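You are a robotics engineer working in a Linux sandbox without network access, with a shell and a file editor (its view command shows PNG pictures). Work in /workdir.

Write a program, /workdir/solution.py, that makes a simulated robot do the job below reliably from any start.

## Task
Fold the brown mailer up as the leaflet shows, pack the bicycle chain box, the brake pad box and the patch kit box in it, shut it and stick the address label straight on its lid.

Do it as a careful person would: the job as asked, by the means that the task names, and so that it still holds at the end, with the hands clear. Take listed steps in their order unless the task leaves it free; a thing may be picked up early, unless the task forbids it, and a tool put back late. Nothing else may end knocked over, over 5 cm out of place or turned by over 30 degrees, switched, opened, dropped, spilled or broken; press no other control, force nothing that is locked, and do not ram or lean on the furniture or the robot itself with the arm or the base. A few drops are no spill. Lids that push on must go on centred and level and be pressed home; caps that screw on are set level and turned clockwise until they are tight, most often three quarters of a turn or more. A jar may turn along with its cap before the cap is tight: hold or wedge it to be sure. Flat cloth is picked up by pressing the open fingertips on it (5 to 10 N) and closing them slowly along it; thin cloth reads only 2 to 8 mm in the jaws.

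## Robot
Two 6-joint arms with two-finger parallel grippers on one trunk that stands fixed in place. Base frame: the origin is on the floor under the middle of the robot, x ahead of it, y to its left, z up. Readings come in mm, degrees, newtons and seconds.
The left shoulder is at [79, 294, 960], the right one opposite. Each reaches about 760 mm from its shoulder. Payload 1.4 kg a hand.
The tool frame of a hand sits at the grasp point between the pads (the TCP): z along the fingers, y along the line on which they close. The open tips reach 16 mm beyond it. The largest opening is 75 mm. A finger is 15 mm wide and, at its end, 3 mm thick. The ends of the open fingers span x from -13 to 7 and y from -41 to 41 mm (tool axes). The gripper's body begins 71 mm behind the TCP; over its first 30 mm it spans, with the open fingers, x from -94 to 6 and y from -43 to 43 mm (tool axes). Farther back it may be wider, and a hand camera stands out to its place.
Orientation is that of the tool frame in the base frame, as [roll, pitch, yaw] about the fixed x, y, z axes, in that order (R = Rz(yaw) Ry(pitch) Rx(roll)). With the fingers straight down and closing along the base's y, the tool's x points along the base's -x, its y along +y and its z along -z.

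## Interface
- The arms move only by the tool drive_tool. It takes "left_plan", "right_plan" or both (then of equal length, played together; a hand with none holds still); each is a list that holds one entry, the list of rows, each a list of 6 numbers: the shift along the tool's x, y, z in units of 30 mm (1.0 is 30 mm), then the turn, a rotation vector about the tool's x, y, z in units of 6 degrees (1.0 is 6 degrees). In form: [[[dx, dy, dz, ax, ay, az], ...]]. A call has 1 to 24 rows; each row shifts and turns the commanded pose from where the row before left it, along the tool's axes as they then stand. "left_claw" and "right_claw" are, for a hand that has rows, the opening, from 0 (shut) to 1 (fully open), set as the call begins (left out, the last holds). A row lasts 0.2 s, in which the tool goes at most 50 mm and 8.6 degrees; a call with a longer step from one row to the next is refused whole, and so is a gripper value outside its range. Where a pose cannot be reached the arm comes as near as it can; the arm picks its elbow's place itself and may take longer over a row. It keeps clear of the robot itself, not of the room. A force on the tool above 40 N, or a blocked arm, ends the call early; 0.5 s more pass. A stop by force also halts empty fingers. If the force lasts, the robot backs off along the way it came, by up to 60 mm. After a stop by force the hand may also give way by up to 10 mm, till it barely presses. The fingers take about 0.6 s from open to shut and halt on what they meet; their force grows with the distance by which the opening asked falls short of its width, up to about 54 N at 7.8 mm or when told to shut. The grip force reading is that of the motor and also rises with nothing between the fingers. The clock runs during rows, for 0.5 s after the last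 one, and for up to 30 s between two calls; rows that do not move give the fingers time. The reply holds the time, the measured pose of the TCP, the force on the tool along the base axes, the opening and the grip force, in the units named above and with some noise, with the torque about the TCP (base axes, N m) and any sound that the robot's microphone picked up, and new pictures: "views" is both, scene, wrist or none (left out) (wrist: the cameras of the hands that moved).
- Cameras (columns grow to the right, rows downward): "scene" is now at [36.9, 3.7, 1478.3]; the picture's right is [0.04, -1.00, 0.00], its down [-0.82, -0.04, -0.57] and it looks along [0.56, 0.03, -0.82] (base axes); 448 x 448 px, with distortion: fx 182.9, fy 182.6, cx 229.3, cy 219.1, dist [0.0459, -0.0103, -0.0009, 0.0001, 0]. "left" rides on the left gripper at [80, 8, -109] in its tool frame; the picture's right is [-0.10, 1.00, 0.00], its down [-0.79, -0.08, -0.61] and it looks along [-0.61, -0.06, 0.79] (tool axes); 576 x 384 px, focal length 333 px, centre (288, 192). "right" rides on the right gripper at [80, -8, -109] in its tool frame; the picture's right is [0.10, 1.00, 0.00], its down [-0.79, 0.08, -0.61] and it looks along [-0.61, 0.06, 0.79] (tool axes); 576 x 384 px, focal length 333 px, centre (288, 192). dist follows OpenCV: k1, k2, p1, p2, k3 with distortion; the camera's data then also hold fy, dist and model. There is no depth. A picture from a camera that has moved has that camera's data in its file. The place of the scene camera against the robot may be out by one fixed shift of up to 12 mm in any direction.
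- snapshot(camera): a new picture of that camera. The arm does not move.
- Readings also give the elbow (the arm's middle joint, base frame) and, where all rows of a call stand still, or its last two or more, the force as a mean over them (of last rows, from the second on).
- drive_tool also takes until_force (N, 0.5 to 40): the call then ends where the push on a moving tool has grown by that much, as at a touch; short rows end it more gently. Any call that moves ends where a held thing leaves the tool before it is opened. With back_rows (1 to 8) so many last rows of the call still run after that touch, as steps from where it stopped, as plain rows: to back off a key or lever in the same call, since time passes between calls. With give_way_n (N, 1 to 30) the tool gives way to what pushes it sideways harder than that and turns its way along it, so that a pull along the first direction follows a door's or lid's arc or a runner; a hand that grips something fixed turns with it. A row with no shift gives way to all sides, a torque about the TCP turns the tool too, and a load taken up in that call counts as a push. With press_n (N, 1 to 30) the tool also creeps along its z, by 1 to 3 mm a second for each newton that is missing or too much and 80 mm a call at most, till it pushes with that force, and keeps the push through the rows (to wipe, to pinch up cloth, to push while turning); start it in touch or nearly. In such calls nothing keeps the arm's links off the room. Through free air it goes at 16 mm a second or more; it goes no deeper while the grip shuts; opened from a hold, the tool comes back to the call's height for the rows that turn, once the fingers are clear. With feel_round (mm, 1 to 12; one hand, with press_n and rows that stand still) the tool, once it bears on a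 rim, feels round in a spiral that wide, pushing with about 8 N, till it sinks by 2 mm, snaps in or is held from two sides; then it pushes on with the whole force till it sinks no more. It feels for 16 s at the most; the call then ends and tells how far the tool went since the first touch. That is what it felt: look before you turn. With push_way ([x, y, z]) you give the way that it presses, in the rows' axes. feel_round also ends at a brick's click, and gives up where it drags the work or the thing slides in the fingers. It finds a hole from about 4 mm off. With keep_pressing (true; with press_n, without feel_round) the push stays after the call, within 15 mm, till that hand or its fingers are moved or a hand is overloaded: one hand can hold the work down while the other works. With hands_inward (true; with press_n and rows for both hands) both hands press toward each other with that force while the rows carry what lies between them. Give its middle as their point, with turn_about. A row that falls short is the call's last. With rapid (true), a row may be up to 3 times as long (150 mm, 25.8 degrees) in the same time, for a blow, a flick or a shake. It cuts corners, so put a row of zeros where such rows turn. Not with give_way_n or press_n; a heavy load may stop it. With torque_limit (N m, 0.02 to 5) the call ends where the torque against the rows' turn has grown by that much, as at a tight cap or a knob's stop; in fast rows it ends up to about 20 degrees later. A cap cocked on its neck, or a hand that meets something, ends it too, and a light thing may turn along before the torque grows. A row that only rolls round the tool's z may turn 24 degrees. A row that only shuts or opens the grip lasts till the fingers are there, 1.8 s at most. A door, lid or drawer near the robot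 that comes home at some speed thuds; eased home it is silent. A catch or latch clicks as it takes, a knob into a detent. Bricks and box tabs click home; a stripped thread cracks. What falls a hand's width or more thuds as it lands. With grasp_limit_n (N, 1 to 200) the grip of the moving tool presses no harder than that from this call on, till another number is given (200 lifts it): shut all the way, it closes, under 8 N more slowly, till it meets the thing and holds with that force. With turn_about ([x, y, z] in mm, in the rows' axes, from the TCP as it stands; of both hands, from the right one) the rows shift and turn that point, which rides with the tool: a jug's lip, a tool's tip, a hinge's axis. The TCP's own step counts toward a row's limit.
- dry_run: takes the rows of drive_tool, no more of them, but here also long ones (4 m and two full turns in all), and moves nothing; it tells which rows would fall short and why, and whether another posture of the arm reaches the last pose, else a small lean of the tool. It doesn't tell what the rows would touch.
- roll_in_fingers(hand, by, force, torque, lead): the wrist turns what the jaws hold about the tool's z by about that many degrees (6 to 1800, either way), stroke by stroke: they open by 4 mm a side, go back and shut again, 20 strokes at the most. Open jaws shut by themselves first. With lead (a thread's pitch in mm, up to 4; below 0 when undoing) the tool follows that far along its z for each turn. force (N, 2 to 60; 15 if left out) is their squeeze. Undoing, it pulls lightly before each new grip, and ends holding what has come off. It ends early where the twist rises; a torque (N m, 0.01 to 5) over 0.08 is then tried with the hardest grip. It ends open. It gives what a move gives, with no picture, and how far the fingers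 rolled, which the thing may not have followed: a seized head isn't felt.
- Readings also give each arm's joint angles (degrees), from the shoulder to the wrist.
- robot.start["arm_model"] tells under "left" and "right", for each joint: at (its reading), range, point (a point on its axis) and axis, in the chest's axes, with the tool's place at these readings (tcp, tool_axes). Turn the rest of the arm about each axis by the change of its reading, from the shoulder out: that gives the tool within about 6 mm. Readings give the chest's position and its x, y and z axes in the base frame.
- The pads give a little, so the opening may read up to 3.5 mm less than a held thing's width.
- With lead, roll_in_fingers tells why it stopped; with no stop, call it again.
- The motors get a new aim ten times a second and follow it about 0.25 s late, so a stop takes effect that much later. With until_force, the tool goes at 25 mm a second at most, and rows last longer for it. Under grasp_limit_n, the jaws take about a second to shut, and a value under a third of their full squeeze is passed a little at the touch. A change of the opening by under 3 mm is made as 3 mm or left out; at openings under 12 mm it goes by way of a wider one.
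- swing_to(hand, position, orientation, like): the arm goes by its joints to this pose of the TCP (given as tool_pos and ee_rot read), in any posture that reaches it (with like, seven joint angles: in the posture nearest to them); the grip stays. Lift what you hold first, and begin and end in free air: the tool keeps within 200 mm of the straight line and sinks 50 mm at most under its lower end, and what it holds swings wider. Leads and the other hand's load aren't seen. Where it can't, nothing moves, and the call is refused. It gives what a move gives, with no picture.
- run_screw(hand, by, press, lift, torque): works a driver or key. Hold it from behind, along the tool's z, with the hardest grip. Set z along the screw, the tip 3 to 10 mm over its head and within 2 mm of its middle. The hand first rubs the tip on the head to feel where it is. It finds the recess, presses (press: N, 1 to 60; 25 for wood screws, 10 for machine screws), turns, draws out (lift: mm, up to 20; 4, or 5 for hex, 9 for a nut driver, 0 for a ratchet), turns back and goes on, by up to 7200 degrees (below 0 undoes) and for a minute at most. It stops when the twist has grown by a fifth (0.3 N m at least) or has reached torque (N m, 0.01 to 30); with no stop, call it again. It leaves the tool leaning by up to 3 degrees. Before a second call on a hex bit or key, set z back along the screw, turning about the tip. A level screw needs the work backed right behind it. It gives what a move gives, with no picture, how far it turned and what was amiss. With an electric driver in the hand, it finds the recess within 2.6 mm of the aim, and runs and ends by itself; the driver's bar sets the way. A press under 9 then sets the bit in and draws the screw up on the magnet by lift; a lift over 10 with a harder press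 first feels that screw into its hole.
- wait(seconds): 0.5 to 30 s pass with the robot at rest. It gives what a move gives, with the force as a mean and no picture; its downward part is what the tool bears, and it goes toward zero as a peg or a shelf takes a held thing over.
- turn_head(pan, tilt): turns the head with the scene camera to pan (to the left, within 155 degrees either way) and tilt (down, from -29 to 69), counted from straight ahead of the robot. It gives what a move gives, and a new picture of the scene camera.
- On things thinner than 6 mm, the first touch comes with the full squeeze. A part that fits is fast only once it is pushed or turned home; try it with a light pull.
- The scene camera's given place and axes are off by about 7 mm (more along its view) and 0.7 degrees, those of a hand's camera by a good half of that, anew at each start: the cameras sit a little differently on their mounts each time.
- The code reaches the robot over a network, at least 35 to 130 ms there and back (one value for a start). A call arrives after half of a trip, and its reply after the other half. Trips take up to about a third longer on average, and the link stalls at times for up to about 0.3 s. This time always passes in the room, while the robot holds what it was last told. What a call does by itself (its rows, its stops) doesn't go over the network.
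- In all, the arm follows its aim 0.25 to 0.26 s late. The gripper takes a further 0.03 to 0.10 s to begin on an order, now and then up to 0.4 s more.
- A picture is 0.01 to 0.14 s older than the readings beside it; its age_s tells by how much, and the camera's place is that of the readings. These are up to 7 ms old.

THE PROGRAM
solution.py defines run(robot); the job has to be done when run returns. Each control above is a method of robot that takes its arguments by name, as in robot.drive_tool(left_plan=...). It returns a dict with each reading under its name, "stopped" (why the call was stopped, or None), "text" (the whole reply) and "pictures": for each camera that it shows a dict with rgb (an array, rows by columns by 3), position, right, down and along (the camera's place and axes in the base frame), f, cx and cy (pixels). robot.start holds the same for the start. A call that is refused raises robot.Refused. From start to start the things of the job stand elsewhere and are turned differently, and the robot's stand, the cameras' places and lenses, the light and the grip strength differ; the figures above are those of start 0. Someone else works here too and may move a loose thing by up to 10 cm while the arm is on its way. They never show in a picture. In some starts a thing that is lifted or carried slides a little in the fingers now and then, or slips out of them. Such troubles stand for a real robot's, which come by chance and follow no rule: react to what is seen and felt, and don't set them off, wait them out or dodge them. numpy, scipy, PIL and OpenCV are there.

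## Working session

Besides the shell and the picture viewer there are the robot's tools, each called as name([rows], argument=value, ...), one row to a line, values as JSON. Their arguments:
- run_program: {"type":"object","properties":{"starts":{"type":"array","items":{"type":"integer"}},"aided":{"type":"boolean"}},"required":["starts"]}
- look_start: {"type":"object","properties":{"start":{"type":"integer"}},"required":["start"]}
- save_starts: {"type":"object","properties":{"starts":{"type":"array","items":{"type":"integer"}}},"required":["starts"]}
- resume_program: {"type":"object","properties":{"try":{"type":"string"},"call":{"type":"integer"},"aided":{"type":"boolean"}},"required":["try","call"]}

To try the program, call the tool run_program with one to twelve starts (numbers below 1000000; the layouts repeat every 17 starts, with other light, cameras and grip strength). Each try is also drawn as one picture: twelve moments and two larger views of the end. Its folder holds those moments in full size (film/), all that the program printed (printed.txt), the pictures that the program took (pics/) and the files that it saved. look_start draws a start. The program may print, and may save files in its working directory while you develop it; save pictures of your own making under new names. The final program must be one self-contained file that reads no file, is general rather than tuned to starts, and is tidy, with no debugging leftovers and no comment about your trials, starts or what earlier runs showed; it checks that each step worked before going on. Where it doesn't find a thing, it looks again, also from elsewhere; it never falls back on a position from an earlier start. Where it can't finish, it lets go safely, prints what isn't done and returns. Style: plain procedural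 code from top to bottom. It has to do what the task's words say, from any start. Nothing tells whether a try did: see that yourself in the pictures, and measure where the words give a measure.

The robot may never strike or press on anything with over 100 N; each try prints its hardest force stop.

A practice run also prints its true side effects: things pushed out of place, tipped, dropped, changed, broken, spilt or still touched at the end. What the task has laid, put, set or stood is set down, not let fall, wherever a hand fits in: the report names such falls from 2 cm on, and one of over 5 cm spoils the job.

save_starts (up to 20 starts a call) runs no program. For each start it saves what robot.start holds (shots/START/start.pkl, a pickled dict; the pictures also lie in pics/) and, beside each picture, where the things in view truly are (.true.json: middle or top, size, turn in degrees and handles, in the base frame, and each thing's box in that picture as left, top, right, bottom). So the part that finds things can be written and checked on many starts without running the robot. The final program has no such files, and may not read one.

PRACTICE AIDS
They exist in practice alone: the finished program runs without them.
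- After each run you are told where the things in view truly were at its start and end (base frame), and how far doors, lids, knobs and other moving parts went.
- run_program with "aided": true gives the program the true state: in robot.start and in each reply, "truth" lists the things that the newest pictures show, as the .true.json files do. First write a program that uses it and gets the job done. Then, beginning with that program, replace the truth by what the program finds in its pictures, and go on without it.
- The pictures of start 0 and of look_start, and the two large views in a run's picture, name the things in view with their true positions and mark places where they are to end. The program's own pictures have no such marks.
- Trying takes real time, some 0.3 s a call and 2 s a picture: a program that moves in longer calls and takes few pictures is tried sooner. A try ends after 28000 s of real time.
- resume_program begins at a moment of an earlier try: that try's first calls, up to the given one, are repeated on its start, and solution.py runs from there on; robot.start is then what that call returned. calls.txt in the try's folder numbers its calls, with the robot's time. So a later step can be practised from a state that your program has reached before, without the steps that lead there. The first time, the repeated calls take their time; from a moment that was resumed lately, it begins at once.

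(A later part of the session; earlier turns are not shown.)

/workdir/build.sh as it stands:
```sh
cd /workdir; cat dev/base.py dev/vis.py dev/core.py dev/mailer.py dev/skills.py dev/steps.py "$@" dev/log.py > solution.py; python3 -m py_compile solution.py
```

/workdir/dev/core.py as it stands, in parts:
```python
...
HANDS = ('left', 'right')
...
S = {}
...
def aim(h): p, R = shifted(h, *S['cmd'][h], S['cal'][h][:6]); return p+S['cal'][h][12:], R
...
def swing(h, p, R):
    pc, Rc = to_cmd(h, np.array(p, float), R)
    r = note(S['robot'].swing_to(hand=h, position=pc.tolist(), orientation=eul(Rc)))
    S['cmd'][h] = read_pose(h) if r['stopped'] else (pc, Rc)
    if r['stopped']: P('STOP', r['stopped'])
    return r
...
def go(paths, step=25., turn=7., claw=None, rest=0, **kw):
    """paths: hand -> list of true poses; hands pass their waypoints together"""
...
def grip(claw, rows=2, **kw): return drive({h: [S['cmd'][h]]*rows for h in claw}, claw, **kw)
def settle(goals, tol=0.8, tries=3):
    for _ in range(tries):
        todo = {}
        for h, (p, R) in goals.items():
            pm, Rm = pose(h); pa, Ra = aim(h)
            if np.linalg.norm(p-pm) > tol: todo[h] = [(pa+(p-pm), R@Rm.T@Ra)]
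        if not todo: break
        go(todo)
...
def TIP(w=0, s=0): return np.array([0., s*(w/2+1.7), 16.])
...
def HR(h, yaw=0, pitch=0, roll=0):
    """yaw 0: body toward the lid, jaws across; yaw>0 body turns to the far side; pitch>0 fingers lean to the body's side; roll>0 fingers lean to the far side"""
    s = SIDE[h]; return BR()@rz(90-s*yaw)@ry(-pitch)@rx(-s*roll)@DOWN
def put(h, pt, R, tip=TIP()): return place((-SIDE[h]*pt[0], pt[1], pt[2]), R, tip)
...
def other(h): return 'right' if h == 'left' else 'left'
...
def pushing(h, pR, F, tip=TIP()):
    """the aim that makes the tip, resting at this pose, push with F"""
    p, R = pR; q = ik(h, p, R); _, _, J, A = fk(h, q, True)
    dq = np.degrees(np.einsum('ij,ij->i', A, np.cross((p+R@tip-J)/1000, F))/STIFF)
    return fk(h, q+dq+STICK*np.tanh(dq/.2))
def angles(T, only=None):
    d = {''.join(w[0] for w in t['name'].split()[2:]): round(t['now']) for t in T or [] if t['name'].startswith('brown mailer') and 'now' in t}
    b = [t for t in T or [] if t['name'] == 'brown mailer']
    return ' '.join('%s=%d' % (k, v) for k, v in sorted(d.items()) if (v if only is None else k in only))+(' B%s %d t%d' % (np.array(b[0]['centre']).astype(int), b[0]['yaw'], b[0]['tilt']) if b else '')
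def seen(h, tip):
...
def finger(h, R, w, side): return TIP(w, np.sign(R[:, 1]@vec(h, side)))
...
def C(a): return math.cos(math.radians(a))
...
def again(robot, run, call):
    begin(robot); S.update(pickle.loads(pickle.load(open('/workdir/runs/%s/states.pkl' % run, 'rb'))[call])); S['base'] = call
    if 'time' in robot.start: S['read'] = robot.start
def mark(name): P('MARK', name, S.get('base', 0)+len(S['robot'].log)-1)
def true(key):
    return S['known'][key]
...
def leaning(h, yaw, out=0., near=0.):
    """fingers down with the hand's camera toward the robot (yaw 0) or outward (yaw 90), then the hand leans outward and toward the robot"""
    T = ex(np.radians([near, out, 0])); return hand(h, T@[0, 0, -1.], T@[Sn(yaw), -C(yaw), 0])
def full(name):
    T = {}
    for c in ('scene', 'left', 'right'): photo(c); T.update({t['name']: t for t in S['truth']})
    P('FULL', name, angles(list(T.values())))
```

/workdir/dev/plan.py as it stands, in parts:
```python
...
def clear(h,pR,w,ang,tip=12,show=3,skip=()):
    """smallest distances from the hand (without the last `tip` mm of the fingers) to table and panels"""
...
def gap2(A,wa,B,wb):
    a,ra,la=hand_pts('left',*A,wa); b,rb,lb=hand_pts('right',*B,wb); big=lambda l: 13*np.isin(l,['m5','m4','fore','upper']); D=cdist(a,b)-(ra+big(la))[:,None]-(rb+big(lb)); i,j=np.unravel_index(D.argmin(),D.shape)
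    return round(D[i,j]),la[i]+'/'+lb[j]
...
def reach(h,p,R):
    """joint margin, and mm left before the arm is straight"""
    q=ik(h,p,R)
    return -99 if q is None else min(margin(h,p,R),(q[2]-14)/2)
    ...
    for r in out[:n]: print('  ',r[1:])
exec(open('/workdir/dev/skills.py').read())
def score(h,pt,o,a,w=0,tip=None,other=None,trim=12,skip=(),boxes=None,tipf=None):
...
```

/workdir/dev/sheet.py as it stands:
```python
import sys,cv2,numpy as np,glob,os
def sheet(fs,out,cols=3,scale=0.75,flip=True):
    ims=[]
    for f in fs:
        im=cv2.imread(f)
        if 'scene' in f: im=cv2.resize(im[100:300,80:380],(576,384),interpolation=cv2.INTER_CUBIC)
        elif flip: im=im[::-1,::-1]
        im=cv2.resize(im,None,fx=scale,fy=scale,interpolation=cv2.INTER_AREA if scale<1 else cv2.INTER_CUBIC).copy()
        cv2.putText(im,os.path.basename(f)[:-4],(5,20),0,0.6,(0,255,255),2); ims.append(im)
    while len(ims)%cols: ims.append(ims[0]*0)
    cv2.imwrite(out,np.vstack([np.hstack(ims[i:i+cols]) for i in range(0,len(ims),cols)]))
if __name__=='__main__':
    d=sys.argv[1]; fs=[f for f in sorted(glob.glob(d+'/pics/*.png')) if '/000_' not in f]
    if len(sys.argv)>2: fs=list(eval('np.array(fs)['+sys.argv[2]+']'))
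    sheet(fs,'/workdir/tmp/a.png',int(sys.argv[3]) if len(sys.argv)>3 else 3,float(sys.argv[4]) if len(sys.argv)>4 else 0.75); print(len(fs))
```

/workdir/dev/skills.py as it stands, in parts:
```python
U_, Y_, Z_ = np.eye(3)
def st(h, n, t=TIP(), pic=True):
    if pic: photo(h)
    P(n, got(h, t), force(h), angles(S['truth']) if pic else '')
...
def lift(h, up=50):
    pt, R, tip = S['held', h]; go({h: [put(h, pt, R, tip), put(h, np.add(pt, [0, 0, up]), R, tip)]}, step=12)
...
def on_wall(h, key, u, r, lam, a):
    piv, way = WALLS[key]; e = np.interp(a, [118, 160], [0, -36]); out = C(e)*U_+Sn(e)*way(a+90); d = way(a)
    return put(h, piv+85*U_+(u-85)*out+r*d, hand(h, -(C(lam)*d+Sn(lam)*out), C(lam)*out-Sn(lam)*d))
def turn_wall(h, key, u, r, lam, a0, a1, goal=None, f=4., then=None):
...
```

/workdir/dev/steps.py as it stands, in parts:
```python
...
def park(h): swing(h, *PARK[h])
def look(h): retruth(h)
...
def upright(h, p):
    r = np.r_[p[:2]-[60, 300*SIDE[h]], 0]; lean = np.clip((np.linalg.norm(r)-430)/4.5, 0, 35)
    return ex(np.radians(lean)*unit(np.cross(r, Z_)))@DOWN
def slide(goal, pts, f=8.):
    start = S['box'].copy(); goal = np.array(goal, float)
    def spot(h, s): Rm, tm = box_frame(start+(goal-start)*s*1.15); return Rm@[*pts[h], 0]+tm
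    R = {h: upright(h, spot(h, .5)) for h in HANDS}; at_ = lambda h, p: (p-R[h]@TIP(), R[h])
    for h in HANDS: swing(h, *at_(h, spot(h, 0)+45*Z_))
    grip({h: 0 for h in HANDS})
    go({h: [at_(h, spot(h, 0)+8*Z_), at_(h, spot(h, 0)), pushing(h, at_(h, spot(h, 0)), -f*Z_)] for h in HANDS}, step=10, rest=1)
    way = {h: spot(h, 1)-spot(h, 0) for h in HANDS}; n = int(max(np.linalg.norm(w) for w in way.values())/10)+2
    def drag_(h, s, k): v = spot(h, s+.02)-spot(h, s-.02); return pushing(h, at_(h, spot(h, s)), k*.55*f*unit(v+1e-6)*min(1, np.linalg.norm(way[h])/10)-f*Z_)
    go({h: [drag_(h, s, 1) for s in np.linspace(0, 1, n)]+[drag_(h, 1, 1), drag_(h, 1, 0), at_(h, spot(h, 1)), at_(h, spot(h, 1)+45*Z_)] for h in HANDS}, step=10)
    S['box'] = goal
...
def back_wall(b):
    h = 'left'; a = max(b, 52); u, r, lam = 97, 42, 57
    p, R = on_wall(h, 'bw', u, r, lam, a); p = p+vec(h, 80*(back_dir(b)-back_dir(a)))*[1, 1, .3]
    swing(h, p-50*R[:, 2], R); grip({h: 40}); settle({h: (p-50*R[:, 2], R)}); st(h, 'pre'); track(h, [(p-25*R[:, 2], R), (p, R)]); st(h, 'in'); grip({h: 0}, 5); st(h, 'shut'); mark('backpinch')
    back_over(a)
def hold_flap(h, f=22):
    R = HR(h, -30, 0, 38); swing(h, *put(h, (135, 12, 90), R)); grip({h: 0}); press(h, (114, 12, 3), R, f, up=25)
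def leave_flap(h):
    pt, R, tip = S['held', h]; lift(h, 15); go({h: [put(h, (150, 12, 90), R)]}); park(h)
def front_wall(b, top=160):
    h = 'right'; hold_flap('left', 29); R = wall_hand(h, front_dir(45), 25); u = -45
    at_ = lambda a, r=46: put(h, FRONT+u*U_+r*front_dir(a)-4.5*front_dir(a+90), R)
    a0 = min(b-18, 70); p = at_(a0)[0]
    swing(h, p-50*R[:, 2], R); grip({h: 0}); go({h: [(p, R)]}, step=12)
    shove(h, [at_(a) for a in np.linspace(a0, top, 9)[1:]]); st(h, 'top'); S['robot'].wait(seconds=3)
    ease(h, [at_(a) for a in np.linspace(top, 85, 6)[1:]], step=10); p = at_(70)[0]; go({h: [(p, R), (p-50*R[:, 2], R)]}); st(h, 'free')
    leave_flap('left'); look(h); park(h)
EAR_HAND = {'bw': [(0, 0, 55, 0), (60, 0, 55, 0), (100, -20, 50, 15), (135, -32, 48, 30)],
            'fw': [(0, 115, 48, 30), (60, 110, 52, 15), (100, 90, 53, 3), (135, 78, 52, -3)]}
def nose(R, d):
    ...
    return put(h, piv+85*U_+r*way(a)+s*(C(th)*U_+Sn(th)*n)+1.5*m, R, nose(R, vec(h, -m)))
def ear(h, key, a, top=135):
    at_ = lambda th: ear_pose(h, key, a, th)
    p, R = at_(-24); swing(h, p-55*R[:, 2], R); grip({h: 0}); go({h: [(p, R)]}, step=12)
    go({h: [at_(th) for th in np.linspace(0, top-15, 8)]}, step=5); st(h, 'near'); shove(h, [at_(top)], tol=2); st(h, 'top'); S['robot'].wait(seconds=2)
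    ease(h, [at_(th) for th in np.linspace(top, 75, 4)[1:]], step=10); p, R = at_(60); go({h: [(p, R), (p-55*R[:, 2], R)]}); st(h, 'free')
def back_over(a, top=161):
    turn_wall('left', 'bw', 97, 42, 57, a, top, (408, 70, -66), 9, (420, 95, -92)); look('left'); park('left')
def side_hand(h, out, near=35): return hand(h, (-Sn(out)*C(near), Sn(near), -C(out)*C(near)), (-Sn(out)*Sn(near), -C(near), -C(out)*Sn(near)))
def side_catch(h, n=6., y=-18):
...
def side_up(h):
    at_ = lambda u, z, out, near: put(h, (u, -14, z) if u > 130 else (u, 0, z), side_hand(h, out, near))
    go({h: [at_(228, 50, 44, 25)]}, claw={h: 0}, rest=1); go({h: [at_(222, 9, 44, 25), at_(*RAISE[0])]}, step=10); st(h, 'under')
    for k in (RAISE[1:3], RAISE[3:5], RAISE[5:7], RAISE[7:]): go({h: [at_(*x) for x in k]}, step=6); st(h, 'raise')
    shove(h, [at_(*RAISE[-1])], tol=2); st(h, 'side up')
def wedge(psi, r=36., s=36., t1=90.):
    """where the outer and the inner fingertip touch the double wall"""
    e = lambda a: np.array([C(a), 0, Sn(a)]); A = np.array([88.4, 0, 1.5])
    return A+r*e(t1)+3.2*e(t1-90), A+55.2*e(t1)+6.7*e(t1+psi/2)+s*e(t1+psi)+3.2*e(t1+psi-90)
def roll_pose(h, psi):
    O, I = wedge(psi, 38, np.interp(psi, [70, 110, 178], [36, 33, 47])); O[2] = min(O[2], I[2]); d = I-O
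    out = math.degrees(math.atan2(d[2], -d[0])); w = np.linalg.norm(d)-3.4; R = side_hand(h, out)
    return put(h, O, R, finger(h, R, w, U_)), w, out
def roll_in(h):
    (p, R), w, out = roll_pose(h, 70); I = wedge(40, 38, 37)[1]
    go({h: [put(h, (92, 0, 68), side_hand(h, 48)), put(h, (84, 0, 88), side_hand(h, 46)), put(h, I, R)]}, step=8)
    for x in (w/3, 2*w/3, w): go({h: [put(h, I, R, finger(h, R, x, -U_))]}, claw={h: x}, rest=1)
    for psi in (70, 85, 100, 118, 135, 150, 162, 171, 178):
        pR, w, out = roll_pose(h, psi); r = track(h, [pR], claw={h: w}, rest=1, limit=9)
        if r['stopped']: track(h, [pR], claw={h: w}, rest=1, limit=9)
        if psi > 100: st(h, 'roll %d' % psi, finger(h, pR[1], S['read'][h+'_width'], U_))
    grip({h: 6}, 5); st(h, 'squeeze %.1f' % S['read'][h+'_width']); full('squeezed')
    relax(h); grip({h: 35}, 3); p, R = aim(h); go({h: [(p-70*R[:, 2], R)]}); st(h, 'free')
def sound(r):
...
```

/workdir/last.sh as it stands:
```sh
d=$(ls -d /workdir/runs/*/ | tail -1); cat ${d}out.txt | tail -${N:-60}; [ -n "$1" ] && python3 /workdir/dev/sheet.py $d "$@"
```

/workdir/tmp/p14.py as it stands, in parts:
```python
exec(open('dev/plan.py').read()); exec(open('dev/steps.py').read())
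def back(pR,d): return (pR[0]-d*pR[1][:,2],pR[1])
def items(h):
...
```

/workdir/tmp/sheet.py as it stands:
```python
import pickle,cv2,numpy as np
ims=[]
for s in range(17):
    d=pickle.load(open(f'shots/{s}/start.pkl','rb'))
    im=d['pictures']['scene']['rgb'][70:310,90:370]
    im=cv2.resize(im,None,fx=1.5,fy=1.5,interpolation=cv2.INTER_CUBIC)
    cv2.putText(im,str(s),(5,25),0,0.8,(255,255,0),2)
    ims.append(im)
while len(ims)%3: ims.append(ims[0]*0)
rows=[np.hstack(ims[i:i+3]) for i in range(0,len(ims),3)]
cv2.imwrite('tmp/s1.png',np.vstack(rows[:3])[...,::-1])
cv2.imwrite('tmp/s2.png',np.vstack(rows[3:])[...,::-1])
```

```bash
cd /workdir; python3 - <<'E'
s=open('dev/skills.py').read()
s=s.replace("[118, 160], [0, -36]","[120, 160], [0, -25]")
open('dev/skills.py','w').write(s)
s=open('dev/steps.py').read()
s=s.replace("top=161):\n    turn_wall('left', 'bw', 97, 42, 57, a, top, (408, 70, -66), 9, (420, 95, -92))","top=152):\n    turn_wall('left', 'bw', 97, 42, 57, a, top, (408, 70, -66), 7, (416, 92, -96))")
s=s.replace("def front_wall(b, top=160)","def front_wall(b, top=151)")
s=s.replace("'fw': [(0, 115, 48, 30), (60, 110, 52, 15), (100, 90, 53, 3), (135, 78, 52, -3)]","'fw': [(0, -45, 42, 26), (70, -30, 48, 22), (145, -30, 50, 20)]")
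s=s.replace("def ear(h, key, a, top=135)","def ear(h, key, a, top=146)").replace("p, R = at_(-24); swing","p, R = at_(-36); swing").replace("np.linspace(0, top-15, 8)]}, step=5); st(h, 'near')","np.linspace(-12, top-15, 9)]}, step=5)")
s=s.replace("def slide(goal, pts, f=8.):","def slide(goal, pts, f=8., lean=None):")
s=s.replace("    R = {h: upright(h, spot(h, .5)) for h in HANDS}; at_","    S['box'] = (start+goal)/2; R = {h: leaning(h, *lean) if lean else upright(h, spot(h, .5)) for h in HANDS}; at_")
s=s.replace("swing(h, *at_(h, spot(h, 0)+45*Z_))\n    grip({h: 0 for h in HANDS})","swing(h, *at_(h, spot(h, 0)+75*Z_))\n    grip({h: 0 for h in HANDS})").replace("at_(h, spot(h, 1)+45*Z_)]","at_(h, spot(h, 1)+75*Z_)]")
s+='''WORK = np.array([418., 88, -90])
def square_up(goal=WORK):
    d = S['box']-goal
    if np.hypot(*d[:2]) > 12 or abs(d[2]) > 4:
        slide(goal, {'left': (-125, 0), 'right': (125, 0)}, lean=(90, 15, 0)); park('left'); park('right'); look('scene')
def hold_ears(h, th, f=20.):
    R = leaning(h, 90, 6, 0); u = 85+27*C(th); at_ = lambda z, f: pushing(h, put(h, (u, 0, z), R), [0, 0, -f])
    swing(h, *put(h, (u+10, -10, 110), R)); go({h: [at_(70, 0)]}, claw={h: 66}, rest=1); settle({h: at_(66, 0)}); st(h, 'over')
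    go({h: [at_(55, 0), at_(54, f)]}, step=7, rest=1); st(h, 'on')
    for w, z in ((58, 53), (50, 51), (42, 50)): go({h: [at_(z, f)]}, claw={h: w}, rest=1)
    st(h, 'drawn %.1f' % S['read'][h+'_width']); S['held', h] = ((u, 0, 50), R, TIP())
'''
open('dev/steps.py','w').write(s)
E
cat > dev/e29.py <<'E'
def main(robot):
    again(robot,'032_start12',91)
    back_wall(50); square_up(); mark('back')
    front_wall(true('fw')); square_up(); full('front'); mark('front')
    for h in ('right','left'):
        hold_flap(other(h),28)
        ear(h,'bw',true('bw')); full('be'); ear(h,'fw',true('fw')); look(h); full('ears'); mark('ears')
        if h=='right':
            side_catch(h); mark('caught'); go({h:[put(h,(190,-18,110),aim(h)[1])]})
        park(h); leave_flap(other(h)); full('left flap'); mark('parked')
    hold_ears('left',(true('lfe')+true('lbe'))/2); full('held'); mark('held')
    swing('right',*put('right',(228,-14,70),side_hand('right',44,25)))
    side_up('right'); full('sideup'); mark('sideup')
    if true('row') > 50: roll_in('right'); full('rolled'); mark('rolled')
E
sh build.sh dev/e29.py; cat > tmp/p15.py <<'E'
exec(open('dev/plan.py').read()); exec(open('dev/steps.py').read())
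S['box']=WORK.copy(); L=put('left',(90,0,50),leaning('left',90,6,0))
print([gap2(L,42,roll_pose('right',p)[0],roll_pose('right',p)[1]) for p in(70,100,135,178)])
print(clear('left',L,42,dict(fw=92,bw=92,lbe=80,lfe=80),skip=('lbe','lfe')), clear('left',put('left',(90,0,55),leaning('left',90,6,0)),66,dict(fw=80,bw=80,lbe=80,lfe=80),skip=('lbe','lfe')))
A=put('left',(125,0,3),leaning('left',90,15,0));B=put('right',(125,0,3),leaning('right',90,15,0)); print(gap2(A,0,B,0),clear('left',A,0,dict(fw=87,bw=87),skip=('low','lwt','liw')),reach('right',*B))
H=put('right',(114,12,3),HR('right',-30,0,38)); print(clear('right',H,0,dict(fw=80,bw=80,rbe=80,rfe=80,row=8,rwt=12,riw=12),show=4))
E
python3 tmp/p15.py | sed 's/np.str_//g'
```

```text
[(62, 'f-/f+'), (52, 'f-/f+'), (-5, 'm5/m5'), (6, 'm5/m5')]
l/f+ -1 tf/body -1 llw/f+ -1 tf/m5 10 llw/f+ 12 l/f+ 12
(96, 'f-/f-') tf/m5 8 llw/body 9 l/body 10 36.66912529834643
riw/f- -1 row/f- 0 rwt/f- 2 table/f- 10
```

```bash
cd /workdir; cat > tmp/p15.py <<'E'
exec(open('dev/plan.py').read()); exec(open('dev/steps.py').read())
for box in((418,88,-90),(418,60,-90),(400,88,-90)):
  S['box']=np.array(box,float)
  for o in((90,6,0),(90,12,0),(90,18,0)):
    L=put('left',(90,0,50),leaning('left',*o)); r=[]
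    for near,out in((35,0),(35,6),(25,0),(42,0)):
        R=side_hand('right',out,near); r.append([gap2(L,42,put('right',(91.6,0,z),R,finger('right',R,w,U_)),w)[0] for z,w in((38,35),(12,11))])
    print(box,o,r)
E
python3 tmp/p15.py | sed 's/np.str_//g'
```

```text
(418, 88, -90) (90, 6, 0) [[-6, 6], [13, 23], [-24, -11], [4, 17]]
(418, 88, -90) (90, 12, 0) [[12, 22], [31, 42], [-4, 10], [21, 20]]
(418, 88, -90) (90, 18, 0) [[31, 28], [51, 50], [17, 29], [33, 27]]
(418, 60, -90) (90, 6, 0) [[-7, 4], [11, 22], [-25, -13], [5, 20]]
(418, 60, -90) (90, 12, 0) [[11, 23], [30, 41], [-6, 8], [23, 23]]
(418, 60, -90) (90, 18, 0) [[29, 32], [49, 53], [15, 29], [36, 30]]
(400, 88, -90) (90, 6, 0) [[-7, 5], [11, 22], [-26, -13], [3, 15]]
(400, 88, -90) (90, 12, 0) [[11, 20], [30, 40], [-6, 8], [20, 18]]
(400, 88, -90) (90, 18, 0) [[29, 26], [49, 48], [16, 27], [31, 25]]
```

```bash
cd /workdir; sed -i "s/R = leaning(h, 90, 6, 0); u = 85+27/R = leaning(h, 90, 15, 1); u = 85+27/; s/def side_hand(h, out, near=35)/def side_hand(h, out, near=37)/" dev/steps.py
cat > dev/e29.py <<'E'
def main(robot):
    again(robot,'032_start12',91)
    back_wall(50); square_up(); mark('back')
    front_wall(true('fw')); square_up(); full('front'); mark('front')
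    for h in ('left','right'):
        hold_flap(other(h),28)
        ear(h,'bw',true('bw')); ear(h,'fw',true('fw')); look(h); full('ears'); mark('ears')
        if h=='right':
            side_catch(h); mark('caught'); go({h:[put(h,(235,-18,110),aim(h)[1])]})
        park(h); leave_flap(other(h)); look('scene'); mark('parked')
    hold_ears('left',(true('lfe')+true('lbe'))/2); full('held'); mark('held')
    swing('right',*put('right',(228,-14,70),side_hand('right',44,25)))
    side_up('right'); full('sideup'); mark('sideup')
    if true('row') > 50: roll_in('right'); full('rolled'); mark('rolled')
E
python3 - <<'E'
s=open('/workdir/dev/core.py').read()
s=s.replace("for k, v in sorted(d.items()) if (v if only is None else k in only))","for k, v in sorted(d.items()) if (abs(v) > 3 if only is None else k in only))")
open('/workdir/dev/core.py','w').write(s)
E
sh build.sh dev/e29.py
```

```text
(no output)
```

resume_program(try="032_start12", call=91, aided=true)

```text
start 12: the program ran to its end; ended at 387 s after 216 calls; force stops 0; side effects: spares mailer is still touched; spares mailer front is still touched; picture: runs/045_start12/film.png
truly, at the start (base frame, mm): brown mailer middle [404.0, 88.0, 751.0], turned -74.0 degrees; bicycle chain box middle [394.0, 456.0, 760.0], turned -21.0 degrees; brown mailer inside top [408.0, 89.0, 753.0], turned -74.0 degrees; brake pad box middle [646.0, 288.0, 759.0], turned -110.0 degrees; patch kit box middle [405.0, -228.0, 760.0], turned 27.0 degrees; address label middle [615.0, -127.0, 826.0], turned -114.0 degrees; brown mailer left wall top middle [363.0, 229.0, 751.0], turned to -0.0 degrees (shut 90.0, open 0.0); brown mailer left inner wall middle [355.0, 258.0, 751.0], turned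 to -0.0 degrees (shut 90.0, open 0.0); brown mailer left outer wall middle [372.0, 199.0, 751.0], turned to -0.0 degrees (shut 90.0, open 0.0); brown mailer left front ear middle [302.0, 169.0, 751.0], turned to -0.0 degrees (shut 90.0, open 0.0); brown mailer right front ear middle [361.0, -35.0, 751.0], turned to -0.0 degrees (shut 90.0, open 0.0); brown mailer left back ear middle [447.0, 211.0, 751.0], turned to 0.0 degrees (shut 90.0, open 0.0); brown mailer front wall middle [331.0, 67.0, 751.0], turned to 0.0 degrees (shut 90.0, open 0.0); brown mailer right outer wall middle [436.0, -24.0, 751.0], turned to -0.0 degrees (shut 90.0, open 0.0); brown mailer right wall top middle [445.0, -53.0, 751.0], turned to -0.0 degrees (shut 90.0, open 0.0); brown mailer right inner wall middle [453.0, -82.0, 751.0], turned to -0.0 degrees (shut 90.0, open 0.0)
truly, at the end (base frame, mm): brown mailer middle [393.0, 199.0, 751.0], turned -71.0 degrees; bicycle chain box middle [394.0, 456.0, 760.0], turned -21.0 degrees; brown mailer inside top [396.0, 200.0, 753.0], turned -71.0 degrees; address label middle [615.0, -127.0, 825.0], turned -114.0 degrees; brown mailer front wall middle [341.0, 182.0, 778.0], turned to 78.6 degrees (shut 90.0, open 0.0); brown mailer back wall middle [446.0, 217.0, 778.0], turned to 74.6 degrees (shut 90.0, open 0.0); brown mailer left front ear middle [329.0, 277.0, 781.0], turned to 64.7 degrees (shut 90.0, open 0.0); brown mailer right front ear middle [389.0, 104.0, 781.0], turned to 78.7 degrees (shut 90.0, open 0.0); brown mailer right inner wall middle [440.0, 58.0, 814.0], turned to 12.8 degrees (shut 90.0, open 0.0); brown mailer left back ear middle [398.0, 300.0, 782.0], turned to 65.4 degrees (shut 90.0, open 0.0); brown mailer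 right back ear middle [454.0, 127.0, 782.0], turned to 83.1 degrees (shut 90.0, open 0.0); brown mailer right wall top middle [435.0, 73.0, 789.0], turned to 7.4 degrees (shut 90.0, open 0.0); brown mailer left outer wall middle [356.0, 309.0, 752.0], turned to 0.1 degrees (shut 90.0, open 0.0); brown mailer right outer wall middle [428.0, 95.0, 769.0], turned to 39.3 degrees (shut 90.0, open 0.0); brown mailer lid middle [466.0, 224.0, 850.0], turned to -1.0 degrees (shut 90.0, open 0.0); brown mailer left wall top middle [346.0, 338.0, 752.0], turned to 0.5 degrees (shut 90.0, open 0.0)
truly, parts that move: brown mailer left wall top turns from 90 (shut) to 0 (open) degrees: -0 at the start, -0 to 0.5 on the way, 0.5 at the end; brown mailer left inner wall turns from 90 (shut) to 0 (open) degrees: -0 at the start, -0 to -0 on the way, -0 at the end; brown mailer left outer wall turns from 90 (shut) to 0 (open) degrees: -0 at the start, -0 to 10.1 on the way, 0.1 at the end; brown mailer left front ear turns from 90 (shut) to 0 (open) degrees: -0 at the start, -28.4 to 145.1 on the way, 64.7 at the end; brown mailer right front ear turns from 90 (shut) to 0 (open) degrees: -0 at the start, -28.4 to 138.6 on the way, 78.7 at the end; brown mailer left back ear turns from 90 (shut) to 0 (open) degrees: 0 at the start, -17.9 to 143.3 on the way, 65.4 at the end; brown mailer front wall turns from 90 (shut) to 0 (open) degrees: 0 at the start, 0 to 148.8 on the way, 78.6 at the end; brown mailer right outer wall turns from 90 (shut) to 0 (open) degrees: -0 at the start, -0 to 90.5 on the way, 39.3 at the end
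```

```bash
cd /workdir; N=80 sh last.sh '-16:' 4 0.6 | cut -c1-150 | grep -v "^   " | tail -48
```

```text
FULL front fw=88 lbe=-4 lfe=-13 B[411  86 752] -91 t0
MARK front 148
top [54.3 23.8 16.3] [-1.1  1.3 -0.1] bw=75 lbe=142 lfe=-13 rbe=-6 rfe=-13 B[411  85 752] -92 t0
free [149.5  26.3  49.2] [-0.2 -0.8  0.1] lbe=82 rbe=-6 rfe=-13 B[411  85 752] -92 t0
top [ 58.6 -22.2  16.9] [ 1.1  0.2 -0.8] fw=82 lbe=82 lfe=145 rbe=-6 rfe=-13 B[411  85 752] -92 t0
free [143.8 -42.9  45. ] [ 0.6 -1.   1. ] lbe=82 lfe=81 rbe=-6 rfe=-13 B[411  85 752] -92 t0
box [418.8  82.6 -92.2] lbe=82 lfe=81 rbe=-6 rfe=-13 B[411  85 752] -92 t0
FULL ears lbe=82 lfe=81 rbe=-6 rfe=-13 B[411  85 752] -92 t0
MARK ears 181
box [417.8  81.6 -92.2] fw=82 lbe=82 lfe=81 rfe=-13 B[410  84 751] -92 t0
MARK parked 186
top [53.6 27.7 19.8] [-1.3  1.2 -1.6] bw=73 lbe=82 lfe=81 rbe=147 rfe=-13 B[410  84 752] -92 t0
free [148.8  30.4  48.6] [-0.3 -2.6  0.8] lbe=82 lfe=81 rbe=83 rfe=-13 B[410  84 752] -92 t0
top [ 58.8 -23.4  20.2] [-0.8  0.7 -0.6] bw=73 fw=81 lbe=82 lfe=81 rbe=83 rfe=139 B[410  84 752] -92 t0
free [144.  -40.4  49.5] [ 1.9 -1.7  2.4] lbe=82 lfe=81 rbe=83 rfe=79 B[410  84 752] -92 t0
box [417.8  81.6 -92.2] lbe=82 lfe=81 rbe=83 rfe=79 B[410  84 752] -92 t0
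FULL ears lbe=82 lfe=81 rbe=83 rfe=79 B[410  84 752] -92 t0
MARK ears 218
top [183.6 -23.1  40.4] [-8.5  3.5 -3.8] lbe=82 lfe=81 rbe=83 rfe=79 riw=28 rwt=18 B[410  85 751] -92 t0
out [233.4 -18.   60.7] [ 0.4 -0.9  2.7] lbe=82 lfe=81 rfe=79 riw=12 rwt=6 B[410  85 752] -92 t0
MARK caught 233
box [417.8  81.6 -92.2] fw=81 lbe=82 lfe=81 riw=12 rwt=6 B[410  84 751] -92 t0
MARK parked 239
over [88.6 -0.4 65.4] [-0.9  0.3 -0.4] bw=73 fw=81 lbe=82 lfe=81 rbe=83 B[410  84 751] -92 t0
on [91.3  3.5 53.2] [ -1.2  -0.5 -20.3] bw=72 fw=90 lbe=80 lfe=78 rbe=83 B[410  84 752] -92 t0
drawn 42.0 [94.6 -1.9 48.8] [ -0.7   0.2 -20.6] bw=92 fw=93 lbe=75 lfe=74 rbe=83 B[410  84 754] -92 t2
FULL held bw=92 fw=93 lbe=75 lfe=74 rbe=83 B[410  84 754] -92 t2
MARK held 254
under [204.3 -15.9   9.6] [-0.8  0.3 -1.1] bw=92 fw=93 lbe=74 lfe=74 riw=12 rwt=6 B[410  84 754] -92 t1
raise [189.8 -14.8  29.7] [-1.7 -2.4  2.1] bw=92 fw=93 lbe=74 lfe=74 riw=20 rwt=13 B[410  84 753] -92 t1
raise [149.3 -13.1  65.7] [-1.3 -1.8  0.3] lbe=74 lfe=74 low=10 rbe=83 rfe=80 riw=22 row=15 rwt=16 B[410  86 766] -91 t10
raise [122.1  17.3  66.9] [-4.5 -0.1 -3.9] lbe=72 lfe=65 low=6 rbe=83 rfe=86 riw=13 row=45 rwt=9 B[422  93 761] -83 t6
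raise [92.5  9.8 54.6] [-2.7  1.8 -4.8] lbe=64 lfe=53 rbe=88 rfe=89 riw=13 row=82 rwt=7 B[422  92 751] -83 t0
side up [90.6  1.1 47. ] [-1.2  0.4  0.4] lbe=65 lfe=53 low=4 rbe=87 rfe=89 riw=13 row=80 rwt=7 B[422  92 757] -83 t3
FULL sideup fw=91 lbe=65 lfe=53 low=4 rbe=87 rfe=89 riw=13 row=80 rwt=7 B[422  92 757] -83 t3
MARK sideup 276
roll 118 [90.3 -1.1 39.5] [-1.6  0.7 -0.2] bw=75 fw=82 lbe=65 lfe=65 rbe=83 rfe=81 riw=13 row=55 rwt=8 B[397 186 751] -79 t0
roll 135 [91.4  0.1 35.2] [-0.7  1.4 -1.3] bw=75 fw=81 lbe=65 lfe=65 rbe=83 rfe=80 riw=14 row=56 rwt=8 B[397 189 751] -76 t0
roll 150 [87.4  1.9 29.2] [ 1.2 -2.6 -0.6] bw=75 fw=80 lbe=65 lfe=65 rbe=83 rfe=79 riw=14 row=51 rwt=8 B[397 190 751] -75 t0
roll 162 [92.4  3.9 19.1] [-0.9  0.5 -1.9] bw=75 fw=80 lbe=65 lfe=65 rbe=83 rfe=79 riw=16 row=42 rwt=9 B[397 191 752] -74 t0
roll 171 [91.3  0.5 11.8] [-1.  -0.6 -3. ] bw=75 fw=80 lbe=65 lfe=65 rbe=83 rfe=79 riw=16 row=38 rwt=9 B[396 191 752] -74 t0
roll 178 [93.5 -3.3  6.8] [-0.1 -0.1 -1. ] bw=75 fw=80 lbe=65 lfe=65 rbe=83 rfe=79 riw=12 row=39 rwt=7 B[396 191 751] -74 t0
squeeze 5.9 [86.9 -4.4  5.4] [-1.1  0.6 -0.1] bw=75 fw=80 lbe=65 lfe=65 rbe=83 rfe=79 riw=12 row=39 rwt=7 B[396 191 751] -74 t0
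FULL squeezed bw=75 fw=80 lbe=65 lfe=65 rbe=83 rfe=79 riw=12 row=39 rwt=7 B[396 191 751] -74 t0
free [ 84.9 -44.4  59.6] [ 1.4 -2.5  1.2] bw=75 fw=79 lbe=65 lfe=65 rbe=83 rfe=79 riw=13 row=39 rwt=7 B[393 199 751] -71 t0
FULL rolled bw=75 fw=79 lbe=65 lfe=65 rbe=83 rfe=79 riw=13 row=39 rwt=7 B[393 199 751] -71 t0
MARK rolled 307
16
```

View /workdir/tmp/a.png

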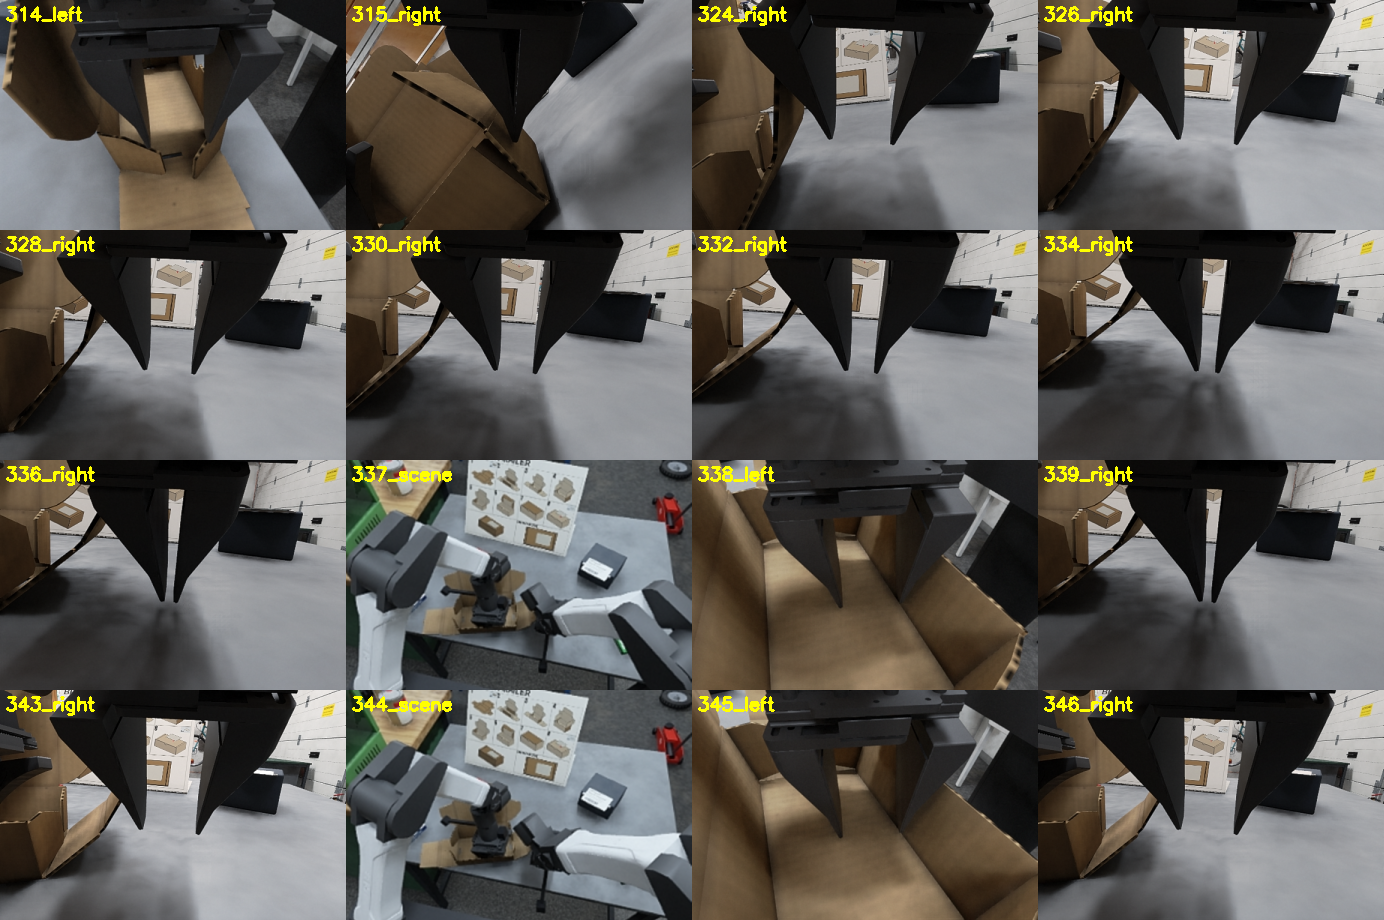

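```bash
cd /workdir; python3 - <<'E'
s=open('dev/steps.py').read()
s=s.replace("def roll_in(h):","def roll_in(h, prop=None):")
s=s.replace("        if psi > 100: st(h, 'roll %d' % psi, finger(h, pR[1], S['read'][h+'_width'], U_))\n","        if psi > 100: st(h, 'roll %d' % psi, finger(h, pR[1], S['read'][h+'_width'], U_))\n        if psi == 118 and prop: mark('wedge'); prop(); mark('propped')\n")
s=s.replace("O, I = wedge(psi, 38, np.interp(psi, [70, 110, 178], [36, 33, 47]));","O, I = wedge(psi, 38, np.interp(psi, [70, 110, 178], [36, 33, 45]), np.interp(psi, [135, 170], [88, 90]));")
a=s.index('def hold_ears')
s=s[:a]+'''def hold_ears(h, th, f=18.):
    R = leaning(h, 90, 15, 1); u = 85+27*C(th); at_ = lambda u, z, f: pushing(h, put(h, (u, 0, z), R), [0, 0, -f])
    pt, R0, tip = S['held', h]; lift(h, 15); go({h: [put(h, (150, 5, 95), R0)]})
    swing(h, *put(h, (u+25, -8, 105), R)); go({h: [at_(u, 70, 0)]}, claw={h: 66}, rest=1); settle({h: at_(u, 66, 0)})
    go({h: [at_(u, 55, 0), at_(u-2, 54, f)]}, step=7, rest=1); st(h, 'on')
    for w, z, du in ((58, 53, 5), (50, 51, 8), (44, 50, 10)): go({h: [at_(u-du, z, f)]}, claw={h: w}, rest=1)
    st(h, 'drawn %.1f' % S['read'][h+'_width']); S['held', h] = ((u, 0, 50), R, TIP())
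'''
open('dev/steps.py','w').write(s)
E
cat > dev/e30.py <<'E'
def main(robot):
    again(robot,'045_start12',233)
    side_up('right'); mark('sideup')
    roll_in('right',lambda: hold_ears('left',81)); full('rolled'); mark('rolled')
    lift('left',40); park('left'); park('right'); full('end'); mark('end')
E
sh build.sh dev/e30.py
```

```text
(no output)
```

resume_program(try="045_start12", call=233, aided=true)

```text
start 12: the program ran to its end; ended at 386 s after 67 calls; force stops 0; side effects: none; picture: runs/046_start12/film.png
truly, at the start (base frame, mm): brown mailer middle [404.0, 88.0, 751.0], turned -74.0 degrees; bicycle chain box middle [394.0, 456.0, 760.0], turned -21.0 degrees; brown mailer inside top [408.0, 89.0, 753.0], turned -74.0 degrees; brake pad box middle [646.0, 288.0, 759.0], turned -110.0 degrees; patch kit box middle [405.0, -228.0, 760.0], turned 27.0 degrees; address label middle [615.0, -127.0, 826.0], turned -114.0 degrees; brown mailer left wall top middle [363.0, 229.0, 751.0], turned to -0.0 degrees (shut 90.0, open 0.0); brown mailer left inner wall middle [355.0, 258.0, 751.0], turned to -0.0 degrees (shut 90.0, open 0.0); brown mailer left outer wall middle [372.0, 199.0, 751.0], turned to -0.0 degrees (shut 90.0, open 0.0); brown mailer left front ear middle [302.0, 169.0, 751.0], turned to -0.0 degrees (shut 90.0, open 0.0); brown mailer right front ear middle [361.0, -35.0, 751.0], turned to -0.0 degrees (shut 90.0, open 0.0); brown mailer left back ear middle [447.0, 211.0, 751.0], turned to 0.0 degrees (shut 90.0, open 0.0); brown mailer front wall middle [331.0, 67.0, 751.0], turned to 0.0 degrees (shut 90.0, open 0.0); brown mailer right outer wall middle [436.0, -24.0, 751.0], turned to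 -0.0 degrees (shut 90.0, open 0.0); brown mailer right wall top middle [445.0, -53.0, 751.0], turned to -0.0 degrees (shut 90.0, open 0.0); brown mailer right inner wall middle [453.0, -82.0, 751.0], turned to -0.0 degrees (shut 90.0, open 0.0)
truly, at the end (base frame, mm): brown mailer middle [397.0, 192.0, 751.0], turned -100.0 degrees; bicycle chain box middle [394.0, 456.0, 760.0], turned -21.0 degrees; brown mailer inside top [401.0, 191.0, 753.0], turned -100.0 degrees; brake pad box middle [646.0, 288.0, 759.0], turned -110.0 degrees; patch kit box middle [405.0, -228.0, 760.0], turned 27.0 degrees; address label middle [615.0, -127.0, 825.0], turned -114.0 degrees; brown mailer left front ear middle [375.0, 288.0, 783.0], turned to 75.4 degrees (shut 90.0, open 0.0); brown mailer front wall middle [340.0, 202.0, 777.0], turned to 70.7 degrees (shut 90.0, open 0.0); brown mailer left outer wall middle [418.0, 306.0, 753.0], turned to 3.5 degrees (shut 90.0, open 0.0); brown mailer right front ear middle [344.0, 112.0, 783.0], turned to 80.2 degrees (shut 90.0, open 0.0); brown mailer left wall top middle [423.0, 336.0, 755.0], turned to -0.1 degrees (shut 90.0, open 0.0); brown mailer left back ear middle [453.0, 271.0, 784.0], turned to 81.6 degrees (shut 90.0, open 0.0); brown mailer left inner wall middle [428.0, 366.0, 757.0], turned to -0.2 degrees (shut 90.0, open 0.0); brown mailer left lid wing middle [505.0, 271.0, 844.0], turned to -1.3 degrees (shut 90.0, open 0.0); brown mailer right inner wall middle [374.0, 64.0, 828.0], turned to 12.4 degrees (shut 90.0, open 0.0); brown mailer lid middle [488.0, 176.0, 844.0], turned to -1.1 degrees (shut 90.0, open 0.0)
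truly, parts that move: brown mailer left wall top turns from 90 (shut) to 0 (open) degrees: -0 at the start, -0.1 to 0.3 on the way, -0.1 at the end; brown mailer left inner wall turns from 90 (shut) to 0 (open) degrees: -0 at the start, -0.2 to -0 on the way, -0.2 at the end; brown mailer left outer wall turns from 90 (shut) to 0 (open) degrees: -0 at the start, -0 to 18.6 on the way, 3.5 at the end; brown mailer left front ear turns from 90 (shut) to 0 (open) degrees: -0 at the start, -28.4 to 145.1 on the way, 75.4 at the end; brown mailer right front ear turns from 90 (shut) to 0 (open) degrees: -0 at the start, -28.4 to 139.2 on the way, 80.2 at the end; brown mailer left back ear turns from 90 (shut) to 0 (open) degrees: 0 at the start, -17.9 to 143.3 on the way, 81.6 at the end; brown mailer front wall turns from 90 (shut) to 0 (open) degrees: 0 at the start, 0 to 148.8 on the way, 70.7 at the end; brown mailer right outer wall turns from 90 (shut) to 0 (open) degrees: -0 at the start, -0 to 97.9 on the way, 54.7 at the end
```

```bash
cd /workdir; N=80 sh last.sh '1:9' 4 0.6 | cut -c1-150 | head -12; python3 dev/sheet.py runs/046_start12 '1:9' 4 0.6; cat tmp/tr.py
```

```text
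under [203.6 -15.6   9. ] [-0.5 -0.7  1.4] lbe=82 lfe=81 rfe=79 riw=12 rwt=6 B[410  85 752] -92 t0
raise [190.4 -14.9  30.3] [-1.9 -0.5  0.9] lbe=82 lfe=81 rfe=79 riw=21 row=4 rwt=13 B[410  85 751] -92 t0
raise [146.4 -14.6  67.9] [-1.5 -0.8  0.4] lbe=82 lfe=81 low=11 rbe=83 rfe=79 riw=22 row=14 rwt=15 B[410  86 769] -92 t11
raise [108.1  -6.6  60.2] [-3.2  2.  -1.6] lbe=82 lfe=81 rbe=83 rfe=85 riw=13 row=73 rwt=8 B[410  84 752] -92 t0
raise [89.4  1.1 54.6] [-4.2  2.9 -4. ] lbe=82 lfe=81 rbe=97 rfe=103 riw=12 row=92 rwt=7 B[410  84 751] -92 t0
side up [92.2  0.1 44. ] [-1.5 -0.6  0.9] lbe=82 lfe=81 rbe=88 rfe=88 riw=12 row=86 rwt=7 B[410  85 755] -92 t2
MARK sideup 250
roll 118 [118.1   5.   39.4] [-12.   -1.2  -3.1] lbe=81 lfe=81 low=5 rbe=121 rfe=139 riw=12 row=98 rwt=8 B[410  85 759] -92 t5
MARK wedge 259
on [101.5 -36.2  17.6] [-0.5  0.  -0.4] bw=65 fw=71 lbe=82 lfe=75 low=4 rbe=83 rfe=80 riw=12 row=62 rwt=7 B[396 188 751] -100 t0
drawn 43.8 [ 95.9 -41.   11.4] [-1.3 -0.5 -1.1] bw=66 fw=71 lbe=82 lfe=75 low=4 rbe=83 rfe=80 riw=12 row=62 rwt=7 B[395 189 751] -100 t0
MARK propped 272
8
exec(open('/workdir/dev/plan.py').read()); exec(open('/workdir/dev/steps.py').read())
run,a,z,h=sys.argv[1],int(sys.argv[2]),int(sys.argv[3]),sys.argv[4]; L=pickle.load(open(f'/workdir/runs/{run}/log.pkl','rb')); ST=pickle.load(open(f'/workdir/runs/{run}/states.pkl','rb')); b=min(ST)
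for i in range(a-b,min(z-b+1,len(L))):
    if 'time' not in L[i][2]: continue
    S.update(pickle.loads(ST[b+i])); w=S['read'][h+'_width']; t=TIP(); p,Ra=aim(h)
    print(b+i,got(h,t),M(p+Ra@t)*[-SIDE[h],1,1],force(h),w)
```

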